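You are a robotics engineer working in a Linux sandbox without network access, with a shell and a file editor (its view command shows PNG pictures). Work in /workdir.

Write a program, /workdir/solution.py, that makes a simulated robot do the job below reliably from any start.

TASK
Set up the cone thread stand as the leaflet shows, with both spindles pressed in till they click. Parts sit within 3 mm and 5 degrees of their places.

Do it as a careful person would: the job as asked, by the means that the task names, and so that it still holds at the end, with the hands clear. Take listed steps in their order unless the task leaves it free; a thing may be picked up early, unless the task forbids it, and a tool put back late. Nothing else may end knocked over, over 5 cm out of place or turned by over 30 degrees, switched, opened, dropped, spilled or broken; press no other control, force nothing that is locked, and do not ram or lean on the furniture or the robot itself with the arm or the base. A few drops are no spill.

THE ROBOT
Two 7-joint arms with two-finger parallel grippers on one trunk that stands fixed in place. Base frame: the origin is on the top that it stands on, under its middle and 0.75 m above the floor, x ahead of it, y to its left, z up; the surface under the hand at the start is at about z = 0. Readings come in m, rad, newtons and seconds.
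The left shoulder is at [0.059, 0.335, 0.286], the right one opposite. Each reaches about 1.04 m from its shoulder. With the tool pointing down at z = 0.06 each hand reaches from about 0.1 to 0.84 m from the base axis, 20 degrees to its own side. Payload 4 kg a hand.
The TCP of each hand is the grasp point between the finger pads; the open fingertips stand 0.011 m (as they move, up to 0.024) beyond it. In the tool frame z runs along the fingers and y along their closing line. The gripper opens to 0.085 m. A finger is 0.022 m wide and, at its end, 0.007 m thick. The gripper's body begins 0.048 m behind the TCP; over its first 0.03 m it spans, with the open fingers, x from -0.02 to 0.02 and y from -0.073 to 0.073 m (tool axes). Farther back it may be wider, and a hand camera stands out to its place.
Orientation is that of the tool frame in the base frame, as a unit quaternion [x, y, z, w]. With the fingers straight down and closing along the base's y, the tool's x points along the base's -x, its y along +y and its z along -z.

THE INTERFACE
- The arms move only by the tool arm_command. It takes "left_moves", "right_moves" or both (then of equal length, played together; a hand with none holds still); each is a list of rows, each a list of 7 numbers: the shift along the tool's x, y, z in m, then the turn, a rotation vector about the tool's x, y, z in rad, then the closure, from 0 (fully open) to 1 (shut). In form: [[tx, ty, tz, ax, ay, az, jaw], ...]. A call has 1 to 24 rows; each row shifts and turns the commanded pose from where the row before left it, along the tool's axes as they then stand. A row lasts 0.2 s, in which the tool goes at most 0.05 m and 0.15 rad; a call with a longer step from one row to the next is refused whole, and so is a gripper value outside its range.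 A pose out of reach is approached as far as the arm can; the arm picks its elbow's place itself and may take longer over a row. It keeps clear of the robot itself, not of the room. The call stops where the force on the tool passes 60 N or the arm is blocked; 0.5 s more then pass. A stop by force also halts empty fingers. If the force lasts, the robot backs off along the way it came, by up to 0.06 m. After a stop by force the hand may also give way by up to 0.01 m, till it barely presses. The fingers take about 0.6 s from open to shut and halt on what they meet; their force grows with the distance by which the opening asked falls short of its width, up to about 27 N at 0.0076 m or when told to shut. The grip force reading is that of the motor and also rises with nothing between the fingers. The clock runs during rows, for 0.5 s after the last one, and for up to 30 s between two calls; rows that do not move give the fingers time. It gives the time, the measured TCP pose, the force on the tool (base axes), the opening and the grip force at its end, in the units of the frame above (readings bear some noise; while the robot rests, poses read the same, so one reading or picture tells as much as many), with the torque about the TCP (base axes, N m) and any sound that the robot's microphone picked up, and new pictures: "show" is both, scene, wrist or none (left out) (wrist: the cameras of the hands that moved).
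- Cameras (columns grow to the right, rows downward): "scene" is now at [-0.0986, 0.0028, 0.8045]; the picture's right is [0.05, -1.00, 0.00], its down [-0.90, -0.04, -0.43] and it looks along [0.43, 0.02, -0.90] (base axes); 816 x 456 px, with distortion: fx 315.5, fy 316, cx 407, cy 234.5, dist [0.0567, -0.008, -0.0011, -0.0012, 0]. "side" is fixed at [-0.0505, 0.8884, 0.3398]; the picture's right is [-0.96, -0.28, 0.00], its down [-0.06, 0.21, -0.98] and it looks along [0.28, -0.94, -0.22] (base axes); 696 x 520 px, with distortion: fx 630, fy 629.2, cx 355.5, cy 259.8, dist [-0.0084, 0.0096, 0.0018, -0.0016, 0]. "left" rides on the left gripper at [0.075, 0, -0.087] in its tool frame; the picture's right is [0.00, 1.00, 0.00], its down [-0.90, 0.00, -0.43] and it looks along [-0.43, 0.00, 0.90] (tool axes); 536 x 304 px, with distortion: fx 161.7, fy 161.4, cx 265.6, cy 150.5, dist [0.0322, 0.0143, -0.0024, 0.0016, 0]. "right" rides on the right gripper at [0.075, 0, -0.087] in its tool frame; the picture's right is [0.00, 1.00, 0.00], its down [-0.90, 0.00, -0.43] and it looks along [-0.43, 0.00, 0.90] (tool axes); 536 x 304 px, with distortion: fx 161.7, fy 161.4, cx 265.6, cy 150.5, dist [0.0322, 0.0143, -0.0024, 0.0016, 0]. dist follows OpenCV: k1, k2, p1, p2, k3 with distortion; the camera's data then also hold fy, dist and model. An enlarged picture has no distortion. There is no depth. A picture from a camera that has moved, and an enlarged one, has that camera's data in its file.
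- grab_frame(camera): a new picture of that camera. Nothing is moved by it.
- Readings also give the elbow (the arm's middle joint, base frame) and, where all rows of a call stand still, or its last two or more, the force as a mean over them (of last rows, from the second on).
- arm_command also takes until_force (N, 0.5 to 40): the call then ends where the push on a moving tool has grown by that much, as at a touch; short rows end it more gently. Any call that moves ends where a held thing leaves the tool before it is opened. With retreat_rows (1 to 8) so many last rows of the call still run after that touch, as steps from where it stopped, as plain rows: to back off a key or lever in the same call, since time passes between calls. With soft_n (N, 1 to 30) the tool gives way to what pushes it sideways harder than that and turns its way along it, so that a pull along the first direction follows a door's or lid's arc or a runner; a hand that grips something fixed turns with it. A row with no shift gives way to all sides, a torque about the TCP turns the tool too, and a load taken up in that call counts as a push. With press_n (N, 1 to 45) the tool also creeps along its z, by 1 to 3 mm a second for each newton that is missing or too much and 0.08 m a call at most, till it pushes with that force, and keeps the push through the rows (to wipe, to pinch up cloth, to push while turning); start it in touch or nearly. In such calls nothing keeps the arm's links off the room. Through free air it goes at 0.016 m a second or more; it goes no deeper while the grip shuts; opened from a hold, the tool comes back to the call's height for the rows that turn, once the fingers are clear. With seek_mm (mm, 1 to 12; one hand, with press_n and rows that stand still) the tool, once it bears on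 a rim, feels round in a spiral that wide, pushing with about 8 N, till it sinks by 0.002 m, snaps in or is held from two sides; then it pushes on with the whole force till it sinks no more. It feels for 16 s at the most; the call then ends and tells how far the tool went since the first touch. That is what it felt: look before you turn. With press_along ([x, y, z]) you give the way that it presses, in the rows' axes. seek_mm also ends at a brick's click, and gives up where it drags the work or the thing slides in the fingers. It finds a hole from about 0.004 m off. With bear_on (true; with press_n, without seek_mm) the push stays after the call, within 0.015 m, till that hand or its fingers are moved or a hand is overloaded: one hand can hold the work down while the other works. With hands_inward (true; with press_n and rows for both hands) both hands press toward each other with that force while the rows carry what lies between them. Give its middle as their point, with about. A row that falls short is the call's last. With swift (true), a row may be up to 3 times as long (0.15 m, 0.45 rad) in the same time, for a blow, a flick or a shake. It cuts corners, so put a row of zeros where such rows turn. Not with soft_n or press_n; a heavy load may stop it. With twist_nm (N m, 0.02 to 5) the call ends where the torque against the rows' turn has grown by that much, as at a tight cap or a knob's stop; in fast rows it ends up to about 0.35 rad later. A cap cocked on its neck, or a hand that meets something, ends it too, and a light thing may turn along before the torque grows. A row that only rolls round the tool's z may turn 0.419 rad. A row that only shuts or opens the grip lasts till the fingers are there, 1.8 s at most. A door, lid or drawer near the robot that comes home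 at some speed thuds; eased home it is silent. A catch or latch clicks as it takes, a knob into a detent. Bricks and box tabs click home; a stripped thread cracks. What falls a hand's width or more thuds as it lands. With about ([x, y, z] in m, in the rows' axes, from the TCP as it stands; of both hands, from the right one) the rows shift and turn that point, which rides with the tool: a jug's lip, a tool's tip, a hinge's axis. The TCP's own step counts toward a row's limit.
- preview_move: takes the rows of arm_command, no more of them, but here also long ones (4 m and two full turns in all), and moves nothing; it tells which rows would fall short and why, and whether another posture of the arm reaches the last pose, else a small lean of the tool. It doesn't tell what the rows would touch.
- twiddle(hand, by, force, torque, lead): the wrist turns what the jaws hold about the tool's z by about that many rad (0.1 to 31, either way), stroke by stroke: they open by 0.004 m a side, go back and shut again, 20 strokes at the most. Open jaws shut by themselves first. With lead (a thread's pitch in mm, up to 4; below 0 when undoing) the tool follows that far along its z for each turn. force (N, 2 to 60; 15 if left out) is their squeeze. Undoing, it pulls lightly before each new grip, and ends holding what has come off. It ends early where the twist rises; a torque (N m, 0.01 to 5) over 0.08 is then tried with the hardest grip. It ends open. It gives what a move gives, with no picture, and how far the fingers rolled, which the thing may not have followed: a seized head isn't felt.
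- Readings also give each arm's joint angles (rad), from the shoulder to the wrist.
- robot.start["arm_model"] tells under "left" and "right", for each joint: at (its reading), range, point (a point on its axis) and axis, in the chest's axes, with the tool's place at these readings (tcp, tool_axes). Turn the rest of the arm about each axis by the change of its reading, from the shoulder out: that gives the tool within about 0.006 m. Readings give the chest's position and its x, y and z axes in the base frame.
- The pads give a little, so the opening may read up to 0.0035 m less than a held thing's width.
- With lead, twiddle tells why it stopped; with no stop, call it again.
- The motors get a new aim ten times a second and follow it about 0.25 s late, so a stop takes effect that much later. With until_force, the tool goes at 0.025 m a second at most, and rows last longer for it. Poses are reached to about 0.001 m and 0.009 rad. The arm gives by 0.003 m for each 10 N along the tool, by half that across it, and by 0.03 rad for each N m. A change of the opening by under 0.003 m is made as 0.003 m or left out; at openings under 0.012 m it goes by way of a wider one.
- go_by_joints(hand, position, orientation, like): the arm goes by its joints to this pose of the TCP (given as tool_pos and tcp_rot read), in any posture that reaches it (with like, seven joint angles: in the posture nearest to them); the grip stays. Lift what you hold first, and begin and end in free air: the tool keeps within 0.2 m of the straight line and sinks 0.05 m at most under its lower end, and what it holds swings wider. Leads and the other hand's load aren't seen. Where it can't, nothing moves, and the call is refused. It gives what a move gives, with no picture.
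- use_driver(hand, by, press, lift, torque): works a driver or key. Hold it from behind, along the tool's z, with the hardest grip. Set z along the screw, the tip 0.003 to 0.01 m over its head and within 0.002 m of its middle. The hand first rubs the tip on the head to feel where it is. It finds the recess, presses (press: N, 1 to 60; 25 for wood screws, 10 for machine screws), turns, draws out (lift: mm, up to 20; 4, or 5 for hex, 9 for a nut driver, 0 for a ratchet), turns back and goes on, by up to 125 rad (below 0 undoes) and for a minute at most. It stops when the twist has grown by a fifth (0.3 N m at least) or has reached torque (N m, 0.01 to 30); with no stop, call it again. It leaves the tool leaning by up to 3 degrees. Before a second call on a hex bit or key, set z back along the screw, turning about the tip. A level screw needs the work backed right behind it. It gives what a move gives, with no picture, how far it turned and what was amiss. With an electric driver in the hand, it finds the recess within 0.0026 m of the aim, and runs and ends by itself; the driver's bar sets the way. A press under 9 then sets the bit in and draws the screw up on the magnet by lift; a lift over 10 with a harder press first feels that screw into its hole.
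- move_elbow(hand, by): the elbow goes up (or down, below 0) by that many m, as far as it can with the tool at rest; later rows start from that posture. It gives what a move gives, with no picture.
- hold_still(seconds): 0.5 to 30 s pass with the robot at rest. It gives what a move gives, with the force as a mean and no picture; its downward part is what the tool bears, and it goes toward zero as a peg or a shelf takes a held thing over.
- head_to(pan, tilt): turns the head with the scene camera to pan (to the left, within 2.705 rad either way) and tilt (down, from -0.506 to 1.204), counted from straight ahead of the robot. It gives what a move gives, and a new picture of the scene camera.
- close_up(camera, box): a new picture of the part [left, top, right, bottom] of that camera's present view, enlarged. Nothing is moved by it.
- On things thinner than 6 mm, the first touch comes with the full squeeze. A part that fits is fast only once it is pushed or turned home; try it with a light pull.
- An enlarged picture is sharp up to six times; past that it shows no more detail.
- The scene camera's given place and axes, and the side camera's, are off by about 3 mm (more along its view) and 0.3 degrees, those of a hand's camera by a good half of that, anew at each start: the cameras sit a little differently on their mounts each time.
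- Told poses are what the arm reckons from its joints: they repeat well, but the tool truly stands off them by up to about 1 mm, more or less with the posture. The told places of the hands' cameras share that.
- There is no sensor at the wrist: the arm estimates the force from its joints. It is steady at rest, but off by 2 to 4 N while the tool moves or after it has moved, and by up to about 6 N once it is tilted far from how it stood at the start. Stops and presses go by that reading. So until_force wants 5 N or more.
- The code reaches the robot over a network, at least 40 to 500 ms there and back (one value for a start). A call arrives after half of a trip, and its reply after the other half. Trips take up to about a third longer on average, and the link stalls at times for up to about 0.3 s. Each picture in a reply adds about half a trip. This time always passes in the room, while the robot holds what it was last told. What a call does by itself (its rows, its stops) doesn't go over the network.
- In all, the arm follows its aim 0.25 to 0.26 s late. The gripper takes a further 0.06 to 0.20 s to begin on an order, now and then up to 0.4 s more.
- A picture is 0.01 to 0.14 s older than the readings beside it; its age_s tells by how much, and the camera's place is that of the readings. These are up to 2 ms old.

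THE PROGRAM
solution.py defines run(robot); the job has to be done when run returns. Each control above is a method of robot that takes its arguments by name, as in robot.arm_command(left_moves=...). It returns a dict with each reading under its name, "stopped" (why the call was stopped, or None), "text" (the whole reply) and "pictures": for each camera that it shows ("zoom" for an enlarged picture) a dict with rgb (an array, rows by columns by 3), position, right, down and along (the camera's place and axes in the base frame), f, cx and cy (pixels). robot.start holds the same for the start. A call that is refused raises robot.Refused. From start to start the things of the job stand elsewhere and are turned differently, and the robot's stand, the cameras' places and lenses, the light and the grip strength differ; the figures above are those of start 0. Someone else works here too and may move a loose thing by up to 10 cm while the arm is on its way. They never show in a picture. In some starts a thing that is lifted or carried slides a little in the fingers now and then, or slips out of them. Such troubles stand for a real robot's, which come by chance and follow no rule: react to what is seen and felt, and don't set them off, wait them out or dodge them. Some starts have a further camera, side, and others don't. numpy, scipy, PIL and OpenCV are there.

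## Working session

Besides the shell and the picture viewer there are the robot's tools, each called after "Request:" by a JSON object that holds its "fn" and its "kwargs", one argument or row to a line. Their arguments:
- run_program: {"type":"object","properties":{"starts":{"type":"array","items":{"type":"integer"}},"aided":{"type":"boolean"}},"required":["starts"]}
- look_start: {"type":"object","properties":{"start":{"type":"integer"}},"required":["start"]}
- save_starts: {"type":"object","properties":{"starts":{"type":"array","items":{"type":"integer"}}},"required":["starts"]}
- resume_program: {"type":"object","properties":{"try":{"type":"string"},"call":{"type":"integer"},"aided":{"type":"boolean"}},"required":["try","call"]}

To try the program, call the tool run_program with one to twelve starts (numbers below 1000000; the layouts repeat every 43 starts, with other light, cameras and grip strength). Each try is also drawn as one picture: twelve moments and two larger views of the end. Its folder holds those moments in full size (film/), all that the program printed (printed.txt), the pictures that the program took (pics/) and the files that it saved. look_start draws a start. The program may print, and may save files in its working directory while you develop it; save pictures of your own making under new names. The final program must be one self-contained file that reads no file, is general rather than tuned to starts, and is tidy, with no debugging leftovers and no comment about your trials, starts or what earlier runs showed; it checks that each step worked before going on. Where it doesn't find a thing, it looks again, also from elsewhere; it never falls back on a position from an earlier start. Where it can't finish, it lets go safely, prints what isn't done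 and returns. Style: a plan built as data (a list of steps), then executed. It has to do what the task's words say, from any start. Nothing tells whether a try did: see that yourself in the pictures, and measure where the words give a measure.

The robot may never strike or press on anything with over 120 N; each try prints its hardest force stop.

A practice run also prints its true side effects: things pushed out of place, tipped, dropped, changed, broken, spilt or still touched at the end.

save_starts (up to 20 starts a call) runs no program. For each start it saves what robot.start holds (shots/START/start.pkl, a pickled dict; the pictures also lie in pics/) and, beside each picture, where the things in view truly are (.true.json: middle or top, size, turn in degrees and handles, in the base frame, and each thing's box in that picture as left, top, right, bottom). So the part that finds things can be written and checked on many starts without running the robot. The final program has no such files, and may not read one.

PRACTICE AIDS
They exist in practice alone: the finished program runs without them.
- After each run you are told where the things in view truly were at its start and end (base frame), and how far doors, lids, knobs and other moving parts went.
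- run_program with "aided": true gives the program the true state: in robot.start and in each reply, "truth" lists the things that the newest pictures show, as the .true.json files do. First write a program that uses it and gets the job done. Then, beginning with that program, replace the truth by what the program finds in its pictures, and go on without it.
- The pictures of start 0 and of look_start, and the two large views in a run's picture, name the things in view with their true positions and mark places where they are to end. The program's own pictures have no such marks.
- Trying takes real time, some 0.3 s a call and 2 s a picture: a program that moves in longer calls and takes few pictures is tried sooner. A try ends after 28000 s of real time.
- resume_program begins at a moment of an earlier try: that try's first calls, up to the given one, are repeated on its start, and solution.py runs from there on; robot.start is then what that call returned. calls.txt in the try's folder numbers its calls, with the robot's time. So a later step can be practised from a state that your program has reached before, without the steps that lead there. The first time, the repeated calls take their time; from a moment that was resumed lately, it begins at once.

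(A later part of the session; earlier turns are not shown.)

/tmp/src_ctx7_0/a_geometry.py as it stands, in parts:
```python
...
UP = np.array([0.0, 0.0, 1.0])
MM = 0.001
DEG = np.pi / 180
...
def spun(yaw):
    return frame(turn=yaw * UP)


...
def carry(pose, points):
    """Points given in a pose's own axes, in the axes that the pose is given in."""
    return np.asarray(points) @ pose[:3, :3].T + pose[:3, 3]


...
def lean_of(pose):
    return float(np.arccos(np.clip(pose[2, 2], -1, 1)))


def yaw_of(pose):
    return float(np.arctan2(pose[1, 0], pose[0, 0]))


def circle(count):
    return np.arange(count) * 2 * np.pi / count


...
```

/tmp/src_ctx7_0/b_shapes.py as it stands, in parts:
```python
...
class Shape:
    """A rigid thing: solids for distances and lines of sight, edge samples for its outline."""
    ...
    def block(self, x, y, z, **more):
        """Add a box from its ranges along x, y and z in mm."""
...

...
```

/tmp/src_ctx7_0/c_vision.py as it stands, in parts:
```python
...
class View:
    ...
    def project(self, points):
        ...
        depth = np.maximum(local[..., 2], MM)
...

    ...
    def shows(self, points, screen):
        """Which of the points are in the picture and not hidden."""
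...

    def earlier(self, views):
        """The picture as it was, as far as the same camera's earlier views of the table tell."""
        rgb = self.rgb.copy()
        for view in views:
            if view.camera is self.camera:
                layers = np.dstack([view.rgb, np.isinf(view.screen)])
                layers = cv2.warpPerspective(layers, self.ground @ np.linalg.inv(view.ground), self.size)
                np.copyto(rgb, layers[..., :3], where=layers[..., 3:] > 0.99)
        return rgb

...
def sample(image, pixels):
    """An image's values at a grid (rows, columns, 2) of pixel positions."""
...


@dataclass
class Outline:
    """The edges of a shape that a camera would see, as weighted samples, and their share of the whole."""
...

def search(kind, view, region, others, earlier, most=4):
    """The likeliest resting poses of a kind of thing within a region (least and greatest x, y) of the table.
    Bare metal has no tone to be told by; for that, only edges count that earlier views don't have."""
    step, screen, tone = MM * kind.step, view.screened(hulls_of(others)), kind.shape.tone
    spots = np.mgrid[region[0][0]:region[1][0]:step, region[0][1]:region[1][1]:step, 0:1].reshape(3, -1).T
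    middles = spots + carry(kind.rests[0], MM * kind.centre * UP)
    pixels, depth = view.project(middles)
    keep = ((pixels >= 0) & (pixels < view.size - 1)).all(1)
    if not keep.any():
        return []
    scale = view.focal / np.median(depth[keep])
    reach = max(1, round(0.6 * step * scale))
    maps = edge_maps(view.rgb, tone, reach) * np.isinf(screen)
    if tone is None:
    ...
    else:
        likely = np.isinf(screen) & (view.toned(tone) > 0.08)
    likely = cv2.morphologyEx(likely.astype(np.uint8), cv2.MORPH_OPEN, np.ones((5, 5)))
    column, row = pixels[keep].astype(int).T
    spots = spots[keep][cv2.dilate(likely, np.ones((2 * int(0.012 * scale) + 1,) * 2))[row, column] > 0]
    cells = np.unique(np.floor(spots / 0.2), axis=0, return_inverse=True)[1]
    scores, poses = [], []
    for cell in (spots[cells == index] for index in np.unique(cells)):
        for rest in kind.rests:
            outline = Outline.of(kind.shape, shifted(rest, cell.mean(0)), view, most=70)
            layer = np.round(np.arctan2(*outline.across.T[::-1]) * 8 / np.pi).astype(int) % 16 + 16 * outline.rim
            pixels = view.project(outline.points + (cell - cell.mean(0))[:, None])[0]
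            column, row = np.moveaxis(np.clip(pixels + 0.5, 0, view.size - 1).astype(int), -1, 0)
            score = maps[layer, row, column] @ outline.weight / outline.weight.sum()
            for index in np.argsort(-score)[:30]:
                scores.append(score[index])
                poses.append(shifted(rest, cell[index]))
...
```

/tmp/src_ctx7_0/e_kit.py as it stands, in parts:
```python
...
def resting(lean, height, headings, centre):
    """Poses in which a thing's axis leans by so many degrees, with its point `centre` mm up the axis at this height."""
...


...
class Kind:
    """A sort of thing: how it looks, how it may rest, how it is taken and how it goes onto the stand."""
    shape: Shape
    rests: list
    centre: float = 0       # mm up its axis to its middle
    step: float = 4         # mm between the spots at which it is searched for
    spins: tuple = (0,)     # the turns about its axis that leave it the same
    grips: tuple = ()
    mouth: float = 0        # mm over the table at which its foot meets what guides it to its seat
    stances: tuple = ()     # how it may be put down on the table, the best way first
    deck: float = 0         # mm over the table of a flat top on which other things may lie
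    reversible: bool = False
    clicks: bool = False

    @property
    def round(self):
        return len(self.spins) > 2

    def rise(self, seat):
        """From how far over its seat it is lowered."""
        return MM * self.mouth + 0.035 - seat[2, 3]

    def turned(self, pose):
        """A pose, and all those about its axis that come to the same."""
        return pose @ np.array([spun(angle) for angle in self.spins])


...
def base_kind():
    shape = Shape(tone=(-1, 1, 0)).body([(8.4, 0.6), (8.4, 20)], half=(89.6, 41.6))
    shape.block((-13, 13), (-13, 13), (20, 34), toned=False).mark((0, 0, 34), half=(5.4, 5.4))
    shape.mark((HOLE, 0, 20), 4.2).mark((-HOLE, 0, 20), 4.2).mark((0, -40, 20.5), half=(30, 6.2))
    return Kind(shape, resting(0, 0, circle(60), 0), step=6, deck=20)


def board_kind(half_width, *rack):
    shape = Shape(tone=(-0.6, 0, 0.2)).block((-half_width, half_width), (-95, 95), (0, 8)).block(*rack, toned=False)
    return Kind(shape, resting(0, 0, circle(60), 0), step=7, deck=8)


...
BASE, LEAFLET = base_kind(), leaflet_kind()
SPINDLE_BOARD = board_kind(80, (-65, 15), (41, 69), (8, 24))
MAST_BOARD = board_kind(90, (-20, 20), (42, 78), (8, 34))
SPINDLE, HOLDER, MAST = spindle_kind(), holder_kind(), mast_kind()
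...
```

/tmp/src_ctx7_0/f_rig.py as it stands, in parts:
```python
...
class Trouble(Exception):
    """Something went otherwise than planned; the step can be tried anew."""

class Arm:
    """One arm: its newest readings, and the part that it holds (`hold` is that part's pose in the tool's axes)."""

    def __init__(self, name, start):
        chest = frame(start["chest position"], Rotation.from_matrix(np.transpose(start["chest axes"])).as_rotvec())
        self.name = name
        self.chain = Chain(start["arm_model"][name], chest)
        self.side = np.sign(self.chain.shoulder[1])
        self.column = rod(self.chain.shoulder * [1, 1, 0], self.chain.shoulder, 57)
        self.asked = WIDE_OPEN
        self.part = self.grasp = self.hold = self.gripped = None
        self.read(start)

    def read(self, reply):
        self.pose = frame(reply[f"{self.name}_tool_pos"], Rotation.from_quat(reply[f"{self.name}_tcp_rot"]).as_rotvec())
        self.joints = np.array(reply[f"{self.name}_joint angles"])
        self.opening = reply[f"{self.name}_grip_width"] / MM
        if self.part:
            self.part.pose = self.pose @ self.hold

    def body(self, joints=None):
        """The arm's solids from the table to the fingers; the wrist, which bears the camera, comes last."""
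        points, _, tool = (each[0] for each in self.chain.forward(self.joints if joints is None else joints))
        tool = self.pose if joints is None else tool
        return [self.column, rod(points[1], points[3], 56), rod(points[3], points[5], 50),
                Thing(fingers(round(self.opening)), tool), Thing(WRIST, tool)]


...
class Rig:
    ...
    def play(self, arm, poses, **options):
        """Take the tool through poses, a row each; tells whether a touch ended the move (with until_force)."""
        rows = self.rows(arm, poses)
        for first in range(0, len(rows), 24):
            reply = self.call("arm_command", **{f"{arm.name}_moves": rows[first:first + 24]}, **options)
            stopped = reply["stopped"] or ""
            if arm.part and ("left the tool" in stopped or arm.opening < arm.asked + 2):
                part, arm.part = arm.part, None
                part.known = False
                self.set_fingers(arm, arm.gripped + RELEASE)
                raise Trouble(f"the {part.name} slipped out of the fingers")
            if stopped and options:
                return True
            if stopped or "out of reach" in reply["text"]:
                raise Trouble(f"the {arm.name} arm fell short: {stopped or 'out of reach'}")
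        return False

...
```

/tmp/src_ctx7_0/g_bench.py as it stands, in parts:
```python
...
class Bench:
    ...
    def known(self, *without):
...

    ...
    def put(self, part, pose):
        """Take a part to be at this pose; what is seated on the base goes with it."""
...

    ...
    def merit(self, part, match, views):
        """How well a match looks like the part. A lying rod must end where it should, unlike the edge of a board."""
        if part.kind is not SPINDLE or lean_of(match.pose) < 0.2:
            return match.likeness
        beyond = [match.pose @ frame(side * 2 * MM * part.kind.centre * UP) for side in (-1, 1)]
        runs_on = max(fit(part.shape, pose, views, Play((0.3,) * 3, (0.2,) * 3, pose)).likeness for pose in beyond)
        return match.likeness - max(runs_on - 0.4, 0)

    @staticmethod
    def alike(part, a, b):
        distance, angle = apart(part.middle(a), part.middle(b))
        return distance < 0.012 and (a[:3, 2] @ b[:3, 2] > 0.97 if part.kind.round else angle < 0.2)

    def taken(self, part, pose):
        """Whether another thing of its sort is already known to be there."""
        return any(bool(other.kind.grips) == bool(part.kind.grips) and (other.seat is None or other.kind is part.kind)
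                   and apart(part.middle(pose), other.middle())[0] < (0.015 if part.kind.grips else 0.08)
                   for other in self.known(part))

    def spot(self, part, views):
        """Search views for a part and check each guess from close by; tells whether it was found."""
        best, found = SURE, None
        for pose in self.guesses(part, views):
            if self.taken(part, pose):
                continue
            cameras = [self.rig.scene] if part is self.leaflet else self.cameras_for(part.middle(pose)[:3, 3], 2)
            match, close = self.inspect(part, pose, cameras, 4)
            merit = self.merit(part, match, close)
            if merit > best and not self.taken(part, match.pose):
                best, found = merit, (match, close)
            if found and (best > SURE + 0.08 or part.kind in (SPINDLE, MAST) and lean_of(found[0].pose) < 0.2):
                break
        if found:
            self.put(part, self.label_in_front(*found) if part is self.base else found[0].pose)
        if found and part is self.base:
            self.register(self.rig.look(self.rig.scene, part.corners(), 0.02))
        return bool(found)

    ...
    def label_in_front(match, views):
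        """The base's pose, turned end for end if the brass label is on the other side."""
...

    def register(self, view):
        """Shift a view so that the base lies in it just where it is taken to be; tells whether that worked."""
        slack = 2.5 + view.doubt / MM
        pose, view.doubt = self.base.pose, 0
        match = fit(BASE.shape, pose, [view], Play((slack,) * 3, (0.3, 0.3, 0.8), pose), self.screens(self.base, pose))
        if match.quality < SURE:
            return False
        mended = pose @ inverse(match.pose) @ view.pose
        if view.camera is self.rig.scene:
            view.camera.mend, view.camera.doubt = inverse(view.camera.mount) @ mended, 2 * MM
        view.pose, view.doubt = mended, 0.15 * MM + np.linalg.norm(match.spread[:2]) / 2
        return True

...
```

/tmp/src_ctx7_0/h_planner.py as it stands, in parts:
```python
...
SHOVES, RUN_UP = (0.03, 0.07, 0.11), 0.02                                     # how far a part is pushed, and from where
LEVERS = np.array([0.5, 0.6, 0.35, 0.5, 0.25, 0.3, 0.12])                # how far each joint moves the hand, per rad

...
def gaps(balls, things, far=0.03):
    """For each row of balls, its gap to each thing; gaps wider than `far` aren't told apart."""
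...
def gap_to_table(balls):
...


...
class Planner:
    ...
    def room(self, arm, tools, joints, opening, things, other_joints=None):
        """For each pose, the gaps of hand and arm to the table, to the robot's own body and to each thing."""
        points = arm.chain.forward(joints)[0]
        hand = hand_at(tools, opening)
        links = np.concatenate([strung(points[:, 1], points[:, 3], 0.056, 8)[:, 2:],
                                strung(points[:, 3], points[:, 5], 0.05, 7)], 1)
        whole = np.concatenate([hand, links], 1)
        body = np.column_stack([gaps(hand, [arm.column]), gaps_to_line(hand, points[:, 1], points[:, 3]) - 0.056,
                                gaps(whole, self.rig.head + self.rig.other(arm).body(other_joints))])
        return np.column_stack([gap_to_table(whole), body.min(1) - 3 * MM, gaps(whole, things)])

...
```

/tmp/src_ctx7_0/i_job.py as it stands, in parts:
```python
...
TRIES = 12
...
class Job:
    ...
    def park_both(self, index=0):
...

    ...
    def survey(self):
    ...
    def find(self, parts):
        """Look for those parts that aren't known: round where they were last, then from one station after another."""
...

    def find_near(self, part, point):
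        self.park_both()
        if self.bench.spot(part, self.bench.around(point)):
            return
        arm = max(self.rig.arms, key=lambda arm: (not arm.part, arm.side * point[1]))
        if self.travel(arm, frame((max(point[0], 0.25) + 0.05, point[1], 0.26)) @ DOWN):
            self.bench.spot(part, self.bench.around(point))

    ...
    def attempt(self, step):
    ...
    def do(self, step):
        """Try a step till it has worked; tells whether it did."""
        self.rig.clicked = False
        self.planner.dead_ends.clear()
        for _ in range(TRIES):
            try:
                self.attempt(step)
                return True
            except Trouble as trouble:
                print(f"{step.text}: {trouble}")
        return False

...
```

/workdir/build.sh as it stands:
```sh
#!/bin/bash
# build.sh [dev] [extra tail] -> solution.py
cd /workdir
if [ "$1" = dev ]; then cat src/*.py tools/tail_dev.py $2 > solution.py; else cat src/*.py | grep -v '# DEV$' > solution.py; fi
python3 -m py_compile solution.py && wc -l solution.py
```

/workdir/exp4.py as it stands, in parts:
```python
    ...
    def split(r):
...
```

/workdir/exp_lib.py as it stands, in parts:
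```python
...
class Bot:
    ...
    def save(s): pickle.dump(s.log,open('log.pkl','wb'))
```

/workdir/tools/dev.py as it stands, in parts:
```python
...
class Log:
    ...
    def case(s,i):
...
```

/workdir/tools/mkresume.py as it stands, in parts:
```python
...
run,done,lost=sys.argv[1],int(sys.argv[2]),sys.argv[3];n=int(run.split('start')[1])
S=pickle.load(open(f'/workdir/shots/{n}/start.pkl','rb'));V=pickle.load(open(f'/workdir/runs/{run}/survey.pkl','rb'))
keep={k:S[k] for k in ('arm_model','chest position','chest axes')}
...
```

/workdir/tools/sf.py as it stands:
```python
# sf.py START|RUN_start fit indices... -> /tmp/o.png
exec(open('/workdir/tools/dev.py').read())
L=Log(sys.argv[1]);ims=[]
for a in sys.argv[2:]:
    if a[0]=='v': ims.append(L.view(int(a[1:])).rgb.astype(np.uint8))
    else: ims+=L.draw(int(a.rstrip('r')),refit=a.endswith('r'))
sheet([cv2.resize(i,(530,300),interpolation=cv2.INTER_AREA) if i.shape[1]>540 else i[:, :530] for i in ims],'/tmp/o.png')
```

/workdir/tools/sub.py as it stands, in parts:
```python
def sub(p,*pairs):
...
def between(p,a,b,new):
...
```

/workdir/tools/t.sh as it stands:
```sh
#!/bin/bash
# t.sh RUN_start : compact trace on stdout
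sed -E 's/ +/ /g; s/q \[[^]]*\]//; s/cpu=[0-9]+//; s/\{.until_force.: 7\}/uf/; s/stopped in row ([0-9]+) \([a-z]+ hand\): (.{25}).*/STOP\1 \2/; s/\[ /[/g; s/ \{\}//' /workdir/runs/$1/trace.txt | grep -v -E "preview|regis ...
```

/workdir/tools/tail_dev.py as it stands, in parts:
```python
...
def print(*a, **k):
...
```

```bash
cd /workdir && python3 - <<'E'
exec(open('/workdir/tools/sub.py').read())
sub('src/e_kit.py',
('''    deck: float = 0         # mm over the table of a flat top on which other things may lie
''','''    deck: float = 0         # mm over the table of a flat top on which other things may lie
    badge: tuple = ()       # the spans in x and y and the height, in mm, of a brass or wooden face on that top
'''),
("step=6, deck=20)","step=6, deck=20, badge=((-30, 30), (-46, -34), 20))"),
('''def board_kind(half_width, *rack):
    shape = Shape(tone=(-0.6, 0, 0.2)).block((-half_width, half_width), (-95, 95), (0, 8)).block(*rack, toned=False)
    return Kind(shape, resting(0, 0, circle(60), 0), step=7, deck=8)
''','''def board_kind(half_width, rack):
    shape = Shape(tone=(-0.6, 0, 0.2)).block((-half_width, half_width), (-95, 95), (0, 8))
    shape.block(*rack[:2], (8, rack[2]), toned=False)
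    return Kind(shape, resting(0, 0, circle(60), 0), step=7, deck=8, badge=rack)
'''),
("board_kind(80, (-65, 15), (41, 69), (8, 24))","board_kind(80, ((-65, 15), (41, 69), 24))"),
("board_kind(90, (-20, 20), (42, 78), (8, 34))","board_kind(90, ((-20, 20), (42, 78), 34))"))
sub('src/c_vision.py',
('''def search(kind, view, region, others, earlier, most=4):
    """The likeliest resting poses of a kind of thing within a region (least and greatest x, y) of the table.''',
'''def search(kind, rests, view, region, others, earlier, most=4):
    """The likeliest poses of a kind of thing, in one of some rests, within a region (least and greatest x, y).'''),
("        for rest in kind.rests:","        for rest in rests:"),
("carry(kind.rests[0], MM * kind.centre * UP)","carry(rests[0], MM * kind.centre * UP)"),
('''@dataclass
class Play:''','''def badge_share(kind, pose, views):
    """How much of a thing's badge looks warmer than the rest of its top."""
    faces = [carry(pose, MM * np.mgrid[x[0] + 3:x[1] - 3:9j, y[0] + 3:y[1] - 3:5j, z:z + 1].reshape(3, -1).T)
             for x, y, z in (kind.badge, ((-75, 75), (-35, 35), kind.deck))]
    warm = []
    for view in views:
        badge, top = (np.log(sample(view.rgb, view.project(face)[0][None])[0][view.shows(face, view.screen)] + 25)
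                      @ [1, -0.7, -0.3] for face in faces)
        warm.extend(badge > np.median(top) + 0.12 if len(top) else [])
    return sum(warm) / max(len(warm), 20)


@dataclass
class Play:'''))
sub('src/g_bench.py',
('''        for view in views:
            for pose, score in search(part.kind, view, region, masks, self.earlier if part.seen else []):
''','''        in_rack = part.homes and not part.seen
        rests = [rest for rest in part.kind.rests if not in_rack or lean_of(rest) < 0.2]
        for view in views:
            for pose, score in search(part.kind, rests, view, region, masks, self.earlier if part.seen else []):
'''),
('''        if part.kind is not SPINDLE or lean_of(match.pose) < 0.2:
''','''        if part.kind.badge:
            return match.likeness + 0.25 * (badge_share(part.kind, match.pose, views) - 0.5)
        if part.kind is not SPINDLE or lean_of(match.pose) < 0.2:
'''),
('''            self.put(part, self.label_in_front(*found) if part is self.base else found[0].pose)
''','''            self.put(part, self.right_way_round(part.kind, *found))
'''))
between('src/g_bench.py','    @staticmethod\n    def label_in_front','    def register','''    @staticmethod
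    def right_way_round(kind, match, views):
        """A match's pose, turned end for end if the thing's badge is on the other side."""
        if not kind.badge:
            return match.pose
        return max(match.pose, match.pose @ spun(np.pi), key=lambda pose: badge_share(kind, pose, views))

''')
E
cat > /tmp/t.py <<'E'
exec(open('/workdir/tools/dev.py').read())
import json,collections
T={'BASE':'thread stand base','SPINDLE_BOARD':'spindle board','MAST_BOARD':'thread cone board'}
res=collections.defaultdict(list)
for d in sorted(glob.glob('/workdir/runs/0[12][0-9]_start*')):
    r=d.split('/')[-1];n=int(r.split('start')[1])
    if int(r[:3]) in (23,24) or int(r[:3])<15 or not os.path.exists(d+'/log.pkl'): continue
    L=Log(r)
    if not hasattr(L,'fits'): continue
    tr=[t for f in glob.glob(f'/workdir/shots/{n%43}/pics/*.true.json') for t in json.load(open(f))['things']]
    for i,f in enumerate(L.fits):
        if f['who']=='spot' and f['shape'] in T:
            sh,p,vs,pl,ot=L.case(i);k=globals()[f['shape']];pose=f['out'][0]
            t=[t for t in tr if t['name']==T[f['shape']]][0]
            ok=np.linalg.norm(np.array(t['centre'][:2])-pose[:2,3])<.02 and np.cos(yaw_of(pose)-t['yaw']*DEG)>.9
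            res[f['shape'],bool(ok)].append((round(badge_share(k,pose,vs),2),round(badge_share(k,pose@spun(np.pi),vs),2),r,i))
for k,v in sorted(res.items()):
    v=[(float(a),float(b),r,i) for a,b,r,i in v]
    print(k,len(v),sorted(v,reverse=not k[1])[:6],'flip max',max(x[1] for x in v))
E
OMP_NUM_THREADS=1 timeout 560 python3 /tmp/t.py
```

```text
('BASE', False) 1 [(0.78, 0.0, '016_start1', 23)] flip max 0.0
('BASE', True) 55 [(0.77, 0.0, '016_start13', 23), (0.77, 0.0, '017_start13', 23), (0.78, 0.0, '016_start19', 23), (0.79, 0.0, '025_start74', 23), (0.8, 0.0, '017_start3', 23), (0.8, 0.0, '018_start3', 23)] flip max 0.21
('MAST_BOARD', False) 8 [(0.18, 1.0, '020_start66', 59), (0.16, 0.88, '020_start59', 59), (0.16, 0.0, '018_start4', 61), (0.1, 0.86, '018_start4', 59), (0.01, 0.76, '020_start54', 165), (0.01, 0.68, '025_start54', 160)] flip max 1.0
('MAST_BOARD', True) 58 [(0.43, 0.0, '019_start57', 58), (0.44, 0.0, '015_start0', 58), (0.51, 0.0, '015_start8', 58), (0.59, 0.0, '020_start71', 58), (0.6, 0.0, '016_start13', 58), (0.61, 0.14, '016_start1', 58)] flip max 0.2
('SPINDLE_BOARD', False) 9 [(0.62, 0.0, '020_start63', 43), (0.51, 0.0, '025_start80', 43), (0.51, 0.0, '025_start79', 42), (0.4, 0.0, '025_start79', 43), (0.02, 0.97, '025_start80', 42), (0.0, 1.0, '020_start63', 42)] flip max 1.0
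('SPINDLE_BOARD', True) 57 [(0.21, 0.0, '015_start8', 41), (0.24, 0.0, '015_start0', 41), (0.26, 0.0, '019_start57', 41), (0.32, 0.0, '020_start59', 41), (0.36, 0.0, '020_start71', 41), (0.38, 0.0, '016_start1', 41)] flip max 0.02
```

```bash
cd /workdir && cat > /tmp/t.py <<'E'
exec(open('/workdir/tools/dev.py').read())
import json,collections
T={'BASE':'thread stand base','SPINDLE_BOARD':'spindle board','MAST_BOARD':'thread cone board'}
out=[]
def cols(kind,pose,views):
    faces = [carry(pose, MM * np.mgrid[x[0] + 3:x[1] - 3:9j, y[0] + 3:y[1] - 3:5j, z:z + 1].reshape(3, -1).T) for x, y, z in (kind.badge, ((-75, 75), (-35, 35), kind.deck))]
    return [[np.log(sample(view.rgb, view.project(face)[0][None])[0][view.shows(face, view.screen)] + 25) for face in faces] for view in views]
for d in sorted(glob.glob('/workdir/runs/0[12][0-9]_start*')):
    r=d.split('/')[-1];n=int(r.split('start')[1])
    if int(r[:3]) in (23,24) or int(r[:3])<15 or not os.path.exists(d+'/log.pkl'): continue
    L=Log(r)
    tr=[t for f in glob.glob(f'/workdir/shots/{n%43}/pics/*.true.json') for t in json.load(open(f))['things']]
    for i,f in enumerate(L.fits):
        if f['who']=='spot' and f['shape'] in T:
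            sh,p,vs,pl,ot=L.case(i);k=globals()[f['shape']];pose=f['out'][0]
            t=[t for t in tr if t['name']==T[f['shape']]][0]
            ok=np.linalg.norm(np.array(t['centre'][:2])-pose[:2,3])<.02 and np.cos(yaw_of(pose)-t['yaw']*DEG)>.9
            if f['shape']=='BASE' and not ok: print(r,i,pose[:3,3],yaw_of(pose)/DEG,t['centre'],t['yaw'])
            out.append((f['shape'],bool(ok),cols(k,pose,vs),cols(k,pose@spun(np.pi),vs),r,i))
pickle.dump(out,open('/tmp/badge.pkl','wb'))
E
OMP_NUM_THREADS=1 timeout 560 python3 /tmp/t.py; cat > /tmp/t2.py <<'E'
import pickle,numpy as np,collections
D=pickle.load(open('/tmp/badge.pkl','rb'))
for w,th in (([1,-.7,-.3],.12),([1,-.3,-.3],.2),([1,0,-.5],.2),([1,0,-.5],.3),([1,0,0],.3),([1,-.5,0],.2)):
    def sh(c):
        warm=[]
        for b,t in c:
            if len(t): warm.extend(b@w>np.median(t@w)+th)
        return round(float(sum(warm)/max(len(warm),20)),2)
    print(w,th)
    for k in ('BASE','SPINDLE_BOARD','MAST_BOARD'):
        t=[(sh(a),sh(b)) for n,ok,a,b,*_ in D if n==k and ok];f=[sh(a) for n,ok,a,b,*_ in D if n==k and not ok]
        print('  ',k,'true',sorted(x[0] for x in t)[:4],'flip',max(x[1] for x in t),'false',sorted(f)[-4:])
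E
python3 /tmp/t2.py
```

```text
016_start1 23 [ 0.331 -0.01  -0.   ] -110.64244950722922 [0.313, -0.012, 0.017] -18.0
[1, -0.7, -0.3] 0.12
   BASE true [0.77, 0.77, 0.78, 0.79] flip 0.21 false [0.78]
   SPINDLE_BOARD true [0.21, 0.24, 0.26, 0.32] flip 0.02 false [0.4, 0.51, 0.51, 0.62]
   MAST_BOARD true [0.43, 0.44, 0.51, 0.59] flip 0.2 false [0.1, 0.16, 0.16, 0.18]
[1, -0.3, -0.3] 0.2
   BASE true [0.7, 0.7, 0.77, 0.79] flip 0.17 false [0.7]
   SPINDLE_BOARD true [0.38, 0.38, 0.47, 0.51] flip 0.24 false [0.28, 0.4, 0.42, 0.44]
   MAST_BOARD true [0.59, 0.61, 0.62, 0.7] flip 0.14 false [0.08, 0.11, 0.11, 0.14]
[1, 0, -0.5] 0.2
   BASE true [0.7, 0.7, 0.78, 0.79] flip 0.17 false [0.7]
   SPINDLE_BOARD true [0.51, 0.59, 0.61, 0.72] flip 0.34 false [0.3, 0.4, 0.42, 0.49]
   MAST_BOARD true [0.74, 0.81, 0.83, 0.86] flip 0.14 false [0.07, 0.11, 0.12, 0.14]
[1, 0, -0.5] 0.3
   BASE true [0.69, 0.69, 0.7, 0.7] flip 0.16 false [0.7]
   SPINDLE_BOARD true [0.21, 0.24, 0.27, 0.32] flip 0.08 false [0.26, 0.34, 0.34, 0.4]
   MAST_BOARD true [0.4, 0.46, 0.46, 0.47] flip 0.09 false [0.02, 0.04, 0.07, 0.1]
[1, 0, 0] 0.3
   BASE true [0.62, 0.68, 0.69, 0.72] flip 0.12 false [0.69]
   SPINDLE_BOARD true [0.44, 0.46, 0.73, 0.78] flip 0.31 false [0.24, 0.32, 0.32, 0.34]
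   MAST_BOARD true [0.51, 0.66, 0.67, 0.67] flip 0.12 false [0.03, 0.09, 0.1, 0.12]
[1, -0.5, 0] 0.2
   BASE true [0.69, 0.7, 0.7, 0.76] flip 0.18 false [0.7]
   SPINDLE_BOARD true [0.18, 0.36, 0.48, 0.49] flip 0.31 false [0.26, 0.33, 0.36, 0.37]
   MAST_BOARD true [0.49, 0.61, 0.71, 0.73] flip 0.14 false [0.07, 0.1, 0.1, 0.14]
```

```bash
cd /workdir && ls runs/016_start1 runs/*_start1 -d; python3 - <<'E'
import pickle,json,glob
L=pickle.load(open('/workdir/runs/016_start1/log.pkl','rb'));print(L.keys(),L['truth'])
print([ (n,p[:3,3].round(3)) for n,k,p in L['survey'][:4]])
for f in glob.glob('/workdir/shots/1/pics/*scene*.true.json'): print([(t['name'],t['centre'],t['yaw']) for t in json.load(open(f))['things'] if 'base' in t['name'] or 'board' in t['name']])
E
ls runs/ | grep -E "^016"; python3 tools/sf.py 015_start8 41 58 && cp /tmp/o.png /tmp/o1.png && python3 tools/sf.py 019_start57 41 && python3 -c "
from PIL import Image
a=Image.open('/tmp/o1.png');b=Image.open('/tmp/o.png');a.paste(b.crop((0,0,1064,302)),(532,304));a.save('/tmp/o.png')"
```

```text
runs/011_start1
runs/012_start1
runs/016_start1
runs/016_start1
dict_keys(['views', 'fits', 'survey', 'drops', 'truth']) [{'name': 'thread stand base', 'centre': [0.313, -0.012, 0.017], 'size': [0.196, 0.1, 0.034], 'yaw': -18.0, 'tilt': 0, 'foot_top_z': [0.0, 0.034]}, {'name': 'cone holder', 'centre': [0.295, 0.307, 0.027], 'size': [0.044, 0.042, 0.037], 'yaw': -86.0, 'tilt': 0, 'foot_top_z': [0.008, 0.045]}, {'name': 'thread cone', 'centre': [0.251, -0.332, 0.051], 'size': [0.054, 0.052, 0.085], 'yaw': 102.0, 'tilt': 0, 'foot_top_z': [0.008, 0.093]}, {'name': 'cone holder', 'centre': [0.217, 0.177, 0.027], 'size': [0.044, 0.042, 0.037], 'yaw': -97.0, 'tilt': 0, 'foot_top_z': [0.008, 0.045]}, {'name': 'thread cone',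 'centre': [0.287, -0.197, 0.051], 'size': [0.054, 0.052, 0.085], 'yaw': 25.0, 'tilt': 0, 'foot_top_z': [0.008, 0.093]}, {'name': 'guide mast', 'centre': [0.36, -0.247, 0.121], 'size': [0.132, 0.014, 0.225], 'yaw': -88.0, 'tilt': 0, 'foot_top_z': [0.008, 0.233]}, {'name': 'spindle', 'centre': [0.36, 0.285, 0.051], 'size': [0.008, 0.008, 0.085], 'yaw': -90.0, 'tilt': 0, 'foot_top_z': [0.008, 0.093]}, {'name': 'spindle', 'centre': [0.36, 0.235, 0.051], 'size': [0.008, 0.008, 0.085], 'yaw': -90.0, 'tilt': 0, 'foot_top_z': [0.008, 0.093]}, {'name': 'thread stand leaflet', 'centre': [0.551, -0.081, 0.133], 'size': [0.42, 0.193, 0.265], 'yaw': -89.0, 'tilt': 0, 'foot_top_z': [0.0, 0.265]}, {'name': 'thread cone board', 'centre': [0.3, -0.248, 0.017], 'size': [0.18, 0.19, 0.034], 'yaw': -88.0, 'tilt': 0, 'foot_top_z': [0.0, 0.034]}, {'name': 'spindle board', 'centre': [0.305, 0.235, 0.012], 'size': [0.16, 0.19, 0.024], 'yaw': -90.0, 'tilt': 0, 'foot_top_z': [0.0, 0.024]}]
[('leaflet', array([ 0.549, -0.081, -0.   ])), ('base', array([ 0.313, -0.011, -0.001])), ('spindle board', array([ 0.303,  0.235, -0.001])), ('mast board', array([ 0.298, -0.247, -0.001]))]
[('thread stand base', [0.313, -0.012, 0.017], -18.0), ('thread cone board', [0.3, -0.248, 0.017], -88.0), ('spindle board', [0.305, 0.235, 0.012], -90.0)]
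016_start1
016_start10
016_start13
016_start19
016_start22
016_start26
016_start3
016_start9
```

View /tmp/o.png

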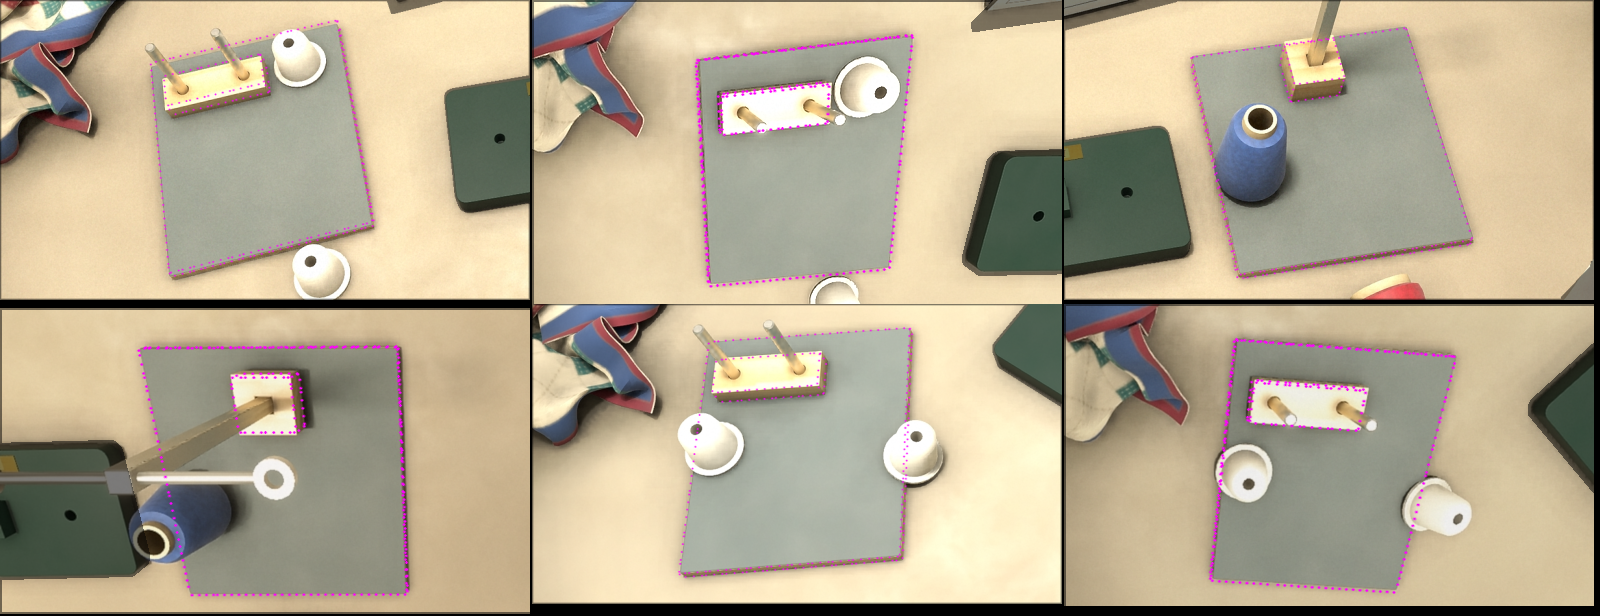

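```bash
cd /workdir && grep "spot BASE" runs/016_start1/trace.txt | cut -c1-150; sed -i 's/for w,th in (.*/for w,th in (([1,0,-.3],.2),([1,0,-.3],.25),([1,0,-.4],.2)):/' /tmp/t2.py; python3 /tmp/t2.py
python3 - <<'E'
exec(open('/workdir/tools/sub.py').read())
sub('src/c_vision.py',
('looks warmer than','looks brighter and warmer than'),
("@ [1, -0.7, -0.3] for face in faces)","@ [1, 0, -0.3] for face in faces)"),("np.median(top) + 0.12","np.median(top) + 0.23"))
sub('src/f_rig.py',
('''class Arm:''','''class Bump(Trouble):
    """An arm ran into something that it didn't know to be there."""


class Arm:'''),
('''            if stopped or "out of reach" in reply["text"]:
                raise Trouble(f"the {arm.name} arm fell short: {stopped or 'out of reach'}")
''','''            if "force" in stopped:
                raise Bump(f"the {arm.name} arm ran into something")
            if stopped or "out of reach" in reply["text"]:
                raise Trouble(f"the {arm.name} arm fell short: {stopped or 'out of reach'}")
'''))
sub('src/h_planner.py',
('''LEVERS =''','''SIDEWAYS = 1.05                                                          # how far to each side the room is free
LEVERS ='''),
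('''"""For each pose, the gaps of hand and arm to the table, to the robot's own body and to each thing."""''',
'''"""For each pose, the gaps of hand and arm to table and room, to the robot's own body and to each thing."""'''),
('''        return np.column_stack([gap_to_table(whole), body.min(1) - 3 * MM, gaps(whole, things)])''',
'''        bounds = np.minimum(gap_to_table(whole), SIDEWAYS - (np.abs(whole[..., 1]) + whole[..., 3]).max(1))
        return np.column_stack([bounds, body.min(1) - 3 * MM, gaps(whole, things)])'''))
sub('src/i_job.py',
('''    def find_near(self''','''    def look_anew(self):
        """Take the hands clear, and find again all that isn't on the stand yet."""
        self.park_both()
        for part in self.bench.known(self.bench.leaflet, *(arm.part for arm in self.rig.arms)):
            part.known = part.seat is not None
            self.find([part])

    def find_near(self'''),
('''        for _ in range(TRIES):
            try:
                self.attempt(step)
                return True
            except Trouble as trouble:
                print(f"{step.text}: {trouble}")
''','''        bumped = False
        for _ in range(TRIES):
            try:
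                if bumped:
                    self.look_anew()
                self.attempt(step)
                return True
            except Trouble as trouble:
                bumped = isinstance(trouble, Bump)
                print(f"{step.text}: {trouble}")
'''))
E
grep -h -o "stopped in row[^\[]*" runs/*/trace.txt | sed -E 's/[0-9.]+/N/g; s/(left|right)/H/' | sort | uniq -c | sort -rn | cut -c1-260
```

```text
   fit23 spot BASE ['s8', 'r9'] q0.79/0.77 [0.77 0.8 ] [1. 1.] at [313.4 -10.6  -0.5] moved [-1.7  1.6 -0.3] lean 0.0
[1, 0, -0.3] 0.2
   BASE true [0.7, 0.7, 0.76, 0.79] flip 0.17 false [0.7]
   SPINDLE_BOARD true [0.49, 0.54, 0.89, 0.92] flip 0.38 false [0.27, 0.38, 0.4, 0.42]
   MAST_BOARD true [0.77, 0.81, 0.81, 0.82] flip 0.14 false [0.03, 0.12, 0.14, 0.17]
[1, 0, -0.3] 0.25
   BASE true [0.7, 0.7, 0.72, 0.74] flip 0.16 false [0.7]
   SPINDLE_BOARD true [0.48, 0.51, 0.66, 0.87] flip 0.31 false [0.26, 0.36, 0.37, 0.39]
   MAST_BOARD true [0.66, 0.78, 0.79, 0.79] flip 0.14 false [0.03, 0.1, 0.11, 0.14]
[1, 0, -0.4] 0.2
   BASE true [0.7, 0.7, 0.77, 0.79] flip 0.17 false [0.7]
   SPINDLE_BOARD true [0.5, 0.54, 0.78, 0.9] flip 0.38 false [0.28, 0.4, 0.42, 0.43]
   MAST_BOARD true [0.81, 0.84, 0.84, 0.84] flip 0.14 false [0.04, 0.11, 0.12, 0.14]
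    247 stopped in row N (H hand): the force on the tool changed by as much as was asked; the c 
    209 stopped in row N (H hand): the force on the tool changed by as much as was asked; the  
     28 stopped in row N (H hand): the force on the tool changed by as much as was asked; the 
     16 stopped in row N (H hand): the held thing left the tool; the commanded pose is now the  
     10 stopped in row N (H hand): the held thing left the tool; the commanded pose is now the 
      4 stopped in row N (H hand): the held thing left the tool; the commanded pose is now th 
      2 stopped in row N (H hand): the force on the tool passed its limit at N N (the readings are from after the stop); the commanded pose is now the measured one
      2 stopped in row N (H hand): the force on the tool passed its limit at N N (the reading 
      1 stopped in row N (H hand): the force on the tool passed its limit at N N (the readin 
      1 stopped in row N (H hand): it sank and bears again, or is held from two sides; the comm 
      1 stopped in row N (H hand): it sank and bears again, or is held from two sides; the com 
```

```bash
cd /workdir && sed -i "s#shots/{n}/start.pkl#shots/{n if n in (64,66) else n%43}/start.pkl#" tools/mkresume.py && python3 tools/mkresume.py 020_start54 0 "spindle" && python3 - <<'E'
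import pickle
for n,k,p in pickle.load(open('/workdir/runs/020_start54/survey.pkl','rb')): print(n,k,p[:3,3].round(3))
E
echo 'PLAN[:]=PLAN[:2]' >> /tmp/exp.py; ./build.sh dev /tmp/exp.py; tools/t.sh 020_start54 | sed -n 1,32p | cut -c1-150 | tail -14
```

```text
leaflet True [ 0.511 -0.252  0.   ]
base True [ 0.182 -0.18  -0.001]
spindle board True [ 0.253  0.036 -0.001]
mast board True [ 0.274 -0.442 -0.001]
mast True [0.336 0.394 0.021]
spindle True [0.309 0.035 0.007]
spindle True [0.309 0.085 0.006]
red cone True [ 0.186 -0.482  0.005]
blue cone True [ 0.275 -0.409  0.005]
holder True [ 0.3   -0.012  0.008]
holder True [0.221 0.055 0.008]
2040 solution.py
press the left spindle into the base: the spindle slipped out of the fingers
#88 t=182  right 14 [0.3497, -0.4903, 0.3702] F [1.2, -0.5, -0.6] w 0.0281  
#89 t=184  right 1 [0.35, -0.4899, 0.3698] F [1.2, -0.4, -0.6] w 0.0851  
 fit187 spot SPINDLE ['s59', 'l60'] q0.26/0.26 [0.2 0.32] [1. 1.] at [302.9 35.4 7.5] moved [-5.4 -0.3 0.1] lean 1.3
 fit188 spot SPINDLE ['s61', 'r62'] q0.24/0.24 [0.27 0.21] [1. 1.] at [200.6 -239. 5.2] moved [4.6 -2.8 -1.5] lean 3.4
 fit213 spot SPINDLE ['s63', 'r64'] q0.58/0.58 [0.51 0.64] [1. 1.] at [212.9 -324.5 0.3] moved [-6.1 2. -7. ] lean 80.9
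 fit216 spot SPINDLE ['r65', 's66'] q0.47/0.47 [0.88 0.1 ] [0.88 1. ] at [250.1 -376.2 9.8] moved [0.4 -0.2 1.9] lean 92.1
 fit219 spot SPINDLE ['r67', 's68'] q0.47/0.47 [0.88 0.17] [0.66 0.91] at [253.2 -398.5 13.7] moved [1.9 -1.1 3.1] lean 91.1
 fit222 spot SPINDLE ['r69', 's70'] q0.42/0.42 [0.87 0.13] [0.66 1. ] at [250.3 -397.3 7.6] moved [0.6 -1.1 1. ] lean 91.8
 fit225 spot SPINDLE ['s71', 'r72'] q0.65/0.65 [0.77 0.54] [1. 1.] at [214.2 -322.5 -0.1] moved [3.9 0.4 -7.7] lean 77.1
#106 t=198  right 1 [0.35, -0.4899, 0.3697] F [1.2, -0.5, -0.5] w 0.0377  
#108 t=204  right 24 [0.3653, 0.0274, 0.2096] F [-0.1, 0.2, -0.8] w 0.0381  
#109 t=205  right 3 [0.3571, 0.0852, 0.1609] F [-0.2, 0.6, -1.7] w 0.0381  
 fit228 follow SPINDLE ['r73', 's74'] q0.64/0.64 [0.65 0.64] [1. 1.] at [308.1 84.6 7. ] moved [-0.7 -0.1 0.8] lean 0.5
```

```bash
cd /workdir && echo 'SURVEY[4]=(np.array(SURVEY[3])@frame([0,.06,.008])).tolist()' >> /tmp/exp.py; ./build.sh dev /tmp/exp.py
```

```text
2041 solution.py
```

Request:
{"fn": "resume_program", "kwargs": {
  "try": "020_start54",
  "call": 86
}}

```text
start 54: the program ran to its end; ended at 900 s after 750 calls; force stops 0; side effects: none; picture: runs/026_start54/film.png
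truly, at the start (base frame, m): thread stand base middle [0.183, -0.18, 0.017], turned 104.0 degrees; cone holder middle [0.222, 0.054, 0.027], turned 61.0 degrees; thread cone middle [0.185, -0.482, 0.051], turned 10.0 degrees; cone holder middle [0.3, -0.011, 0.027], turned 63.0 degrees; thread cone middle [0.277, -0.411, 0.051], turned 115.0 degrees; guide mast middle [0.334, -0.439, 0.121], turned -87.0 degrees; spindle middle [0.31, 0.085, 0.051], turned -90.0 degrees; spindle middle [0.31, 0.035, 0.051], turned -90.0 degrees; thread stand leaflet middle [0.521, -0.252, 0.133], turned -95.0 degrees; spindle board middle [0.255, 0.035, 0.012], turned -90.0 degrees; thread cone board middle [0.274, -0.442, 0.017], turned -87.0 degrees
truly, at the end (base frame, m): thread stand base middle [0.183, -0.18, 0.017], turned 104.0 degrees; cone holder middle [0.222, 0.054, 0.027], turned 60.0 degrees; thread cone middle [0.185, -0.482, 0.051], turned 10.0 degrees; cone holder middle [0.3, -0.012, 0.027], turned 63.0 degrees; thread cone middle [0.277, -0.411, 0.051], turned 115.0 degrees; guide mast middle [0.334, -0.439, 0.121], turned -87.0 degrees; spindle middle [0.197, -0.236, 0.05], turned -61.0 degrees; spindle middle [0.219, -0.284, 0.019], turned 2.0 degrees; doll quilt middle [0.384, 0.264, 0.021], its own corners [[0.357, 0.3, 0.001], [0.293, 0.168, 0.013], [0.444, 0.176, 0.001], [0.398, 0.353, 0.005]], 28% lying open; thread cone board middle [0.274, -0.442, 0.017], turned -87.0 degrees; thread stand leaflet middle [0.521, -0.252, 0.133], turned -95.0 degrees
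done: press the left spindle into the base
press the right spindle into the base: the spindle is not where it was
press the right spindle into the base: the spindle is not where it was
press the right spindle into the base: the spindle is not where it was
press the right spindle into the base: the spindle is not where it was
press the right spindle into the base: the spindle is not where it was
press the right spindle into the base: the spindle is not where it was
press the right spindle into the base: the spindle is not where it was
press the right spindle into the base: the spindle is not where it was
press the right spindle into the base: the spindle is not where it was
press the right spindle into the base: the spindle is not where it was
press the right spindle into the base: the spindle is not where it was
press the right spindle into the base: the spindle is not where it was
not done: press the right spindle into the base
```

```bash
cd /workdir && cat runs/026_start54/trace.txt | sed -E 's/ +/ /g; s/q \[[^]]*\]//; s/\{.until_force.: 7\}/uf/; s/stopped in row ([0-9]+) \([a-z]+ hand\): (.{25}).*/STOP\1 \2/; s/\[ /[/g; s/ \{\}//' | grep -v -E "preview|register|genexpr" | awk '/^done/{f=1} f' | cut -c1-150 | head -40; grep -m3 "spot SPINDLE.*q0.[6-9]" runs/026_start54/trace.txt | cut -c1-170
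```

```text
done: press the left spindle into the base
#108 t=303 cpu=18 right 16 [0.3512, -0.4898, 0.37] F [0.1, 2.0, -1.0] w 0.0285  
#109 t=305 cpu=18 right 1 [0.3513, -0.4894, 0.3698] F [0.2, 2.0, -1.1] w 0.0851  
#110 t=307 cpu=18 left 1 [0.3505, 0.3703, 0.3702] F [-0.6, 1.1, 0.8] w 0.0377  
#112 t=311 cpu=18 left 14 [0.1415, 0.5183, 0.1586] F [0.0, 1.3, 0.4] w 0.0377  
 fit145 follow SPINDLE ['l66', 's67'] q0.36/0.36 [0.36 0. ] [0.6 0. ] at [123.1 476.1 3.6] moved [6.1 -2.7 -0.3] lean 0.3
#115 t=314 cpu=19 left 4 [0.1621, 0.5534, 0.2291] F [-0.2, -0.8, -0.9] w 0.0377  
press the right spindle into the base: the spindle is not where it was
#117 t=317 cpu=19 left 12 [0.3487, 0.3707, 0.3708] F [-0.3, 0.0, -0.2] w 0.0377  
#118 t=319 cpu=19 left 1 [0.3499, 0.371, 0.3703] F [-0.7, -0.3, -0.1] w 0.0847  
 fit146 spot SPINDLE ['s70', 'l71'] q0.27/0.27 [0.23 0.32] [1. 1.] at [300.4 34.6 5.2] moved [-8. -1.1 -2.3] lean 2.5
 fit147 spot SPINDLE ['s72', 'l73'] q0.21/0.21 [0.21 0.21] [1. 1.] at [308.6 85.4 4.5] moved [0.2 -0.3 -3. ] lean 0.5
 fit148 spot SPINDLE ['s74', 'r75'] q0.23/0.23 [0.32 0.15] [1. 1.] at [170.3 -124.5 7.7] moved [1.5 -1.2 1.1] lean 0.6
#128 t=327 cpu=20 left 7 [0.2992, 0.4785, 0.2596] F [0.5, 0.6, 1.7] w 0.0847  
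 fit161 spot SPINDLE ['s78', 'l79'] q0.19/0.19 [0.14 0.3 ] [1. 0.4] at [320.8 35.7 4.7] moved [12.4 0. -2.8] lean 0.5
 fit162 spot SPINDLE ['s80', 'l81'] q0.20/0.20 [0.18 0.23] [1. 0.97] at [302. 91.5 5.6] moved [-6.4 5.8 -1.9] lean 2.8
 fit163 spot SPINDLE ['s82', 'r83'] q0.21/0.21 [0.28 0.14] [1. 1.] at [169.2 -125.6 7.8] moved [0.5 -2.2 1.2] lean 0.8
 fit172 spot SPINDLE ['l84', 's85'] q0.51/0.51 [0.51 0. ] [1. 0.] at [146.9 433.1 2.8] moved [1.7 -4.9 -0.9] lean 0.1
 fit173 spot SPINDLE ['l86', 's87'] q0.50/0.50 [0.52 0.15] [1. 0.08] at [120.2 407.6 8.4] moved [-0.9 0.8 -0.4] lean 93.2
#142 t=337 cpu=22 left 7 [0.35, 0.3698, 0.371] F [0.2, 0.5, 0.0] w 0.0847  
 fit176 spot SPINDLE ['s92', 'l93'] q0.28/0.28 [0.22 0.35] [1. 1.] at [301.8 35.3 8.3] moved [-6.5 -0.4 0.8] lean 2.5
 fit177 spot SPINDLE ['s94', 'l95'] q0.22/0.22 [0.21 0.24] [1. 1.] at [309.9 84.8 3.2] moved [1.4 -0.9 -4.3] lean 0.7
 fit178 spot SPINDLE ['s96', 'r97'] q0.26/0.26 [0.33 0.18] [1. 1.] at [170.4 -124.7 7.7] moved [1.6 -1.3 1.1] lean 0.5
#154 t=347 cpu=24 right 4 [0.2989, -0.5803, 0.3697] F [-0.8, -0.4, -0.4] w 0.0851  
#156 t=350 cpu=24 left 9 [0.3013, 0.5809, 0.3702] F [0.1, 0.7, -0.4] w 0.0847  
 fit201 spot SPINDLE ['s102', 'l103'] q0.20/0.20 [0.15 0.27] [1. 0.79] at [318.7 33.6 8.1] moved [10.3 -2.1 0.6] lean 3.5
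 fit202 spot SPINDLE ['s104', 'l105'] q0.25/0.25 [0.24 0.26] [1. 1.] at [301. 81.7 6.7] moved [-7.4 -4. -0.8] lean 1.0
 fit203 spot SPINDLE ['s106', 'r107'] q0.26/0.26 [0.36 0.16] [1. 1.] at [170.2 -124.3 8. ] moved [1.5 -1. 1.3] lean 0.9
 fit238 spot SPINDLE ['l108', 's109'] q0.67/0.67 [0.67 0. ] [1. 0.] at [118.4 479.6 3.2] moved [-5.1 -2.1 -0.8] lean 0.0
#170 t=362 cpu=29 right 4 [0.3508, -0.4897, 0.3701] F [1.0, 1.1, -0.3] w 0.0851  
#171 t=364 cpu=29 left 1 [0.3006, 0.5804, 0.3703] F [0.1, 1.2, -0.4] w 0.0377  
#173 t=367 cpu=29 left 11 [0.1404, 0.5191, 0.16] F [-0.6, -1.1, -0.4] w 0.0377  
 fit239 follow SPINDLE ['l110', 's111'] q0.44/0.44 [0.44 0. ] [0.62 0. ] at [125.2 477.5 2.2] moved [6.8 -2.1 -1. ] lean 0.4
#176 t=370 cpu=29 left 4 [0.1612, 0.5542, 0.229] F [-0.3, -1.5, -1.6] w 0.0377  
press the right spindle into the base: the spindle is not where it was
#178 t=374 cpu=29 left 12 [0.3511, 0.3705, 0.3708] F [-1.6, 0.5, 0.0] w 0.0377  
#179 t=375 cpu=29 left 1 [0.3504, 0.3701, 0.3703] F [-1.2, 0.2, 0.4] w 0.0851  
 fit240 spot SPINDLE ['s114', 'l115'] q0.25/0.25 [0.19 0.31] [1. 1.] at [300.6 34.4 5.4] moved [-7.7 -1.3 -2. ] lean 2.5
 fit241 spot SPINDLE ['s116', 'l117'] q0.21/0.21 [0.22 0.2 ] [1. 1.] at [310.3 85.2 1.7] moved [1.9 -0.5 -5.8] lean 0.7
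 fit242 spot SPINDLE ['s118', 'r119'] q0.24/0.24 [0.32 0.16] [1. 1.] at [170.8 -125.2 6. ] moved [2. -1.9 -0.7] lean 0.6
   fit126 spot SPINDLE ['l49', 's50'] q0.66/0.66 [0.66 0.  ] [1. 0.] at [117.1 478.8   3.9] moved [-6.5 -2.7 -0.1] lean 0.4
   fit238 spot SPINDLE ['l108', 's109'] q0.67/0.67 [0.67 0.  ] [1. 0.] at [118.4 479.6   3.2] moved [-5.1 -2.1 -0.8] lean 0.0
   fit338 spot SPINDLE ['l156', 's157'] q0.61/0.61 [0.61 0.  ] [1. 0.] at [121.5 480.2   2.8] moved [-4.7 -2.  -1.2] lean 0.3
```

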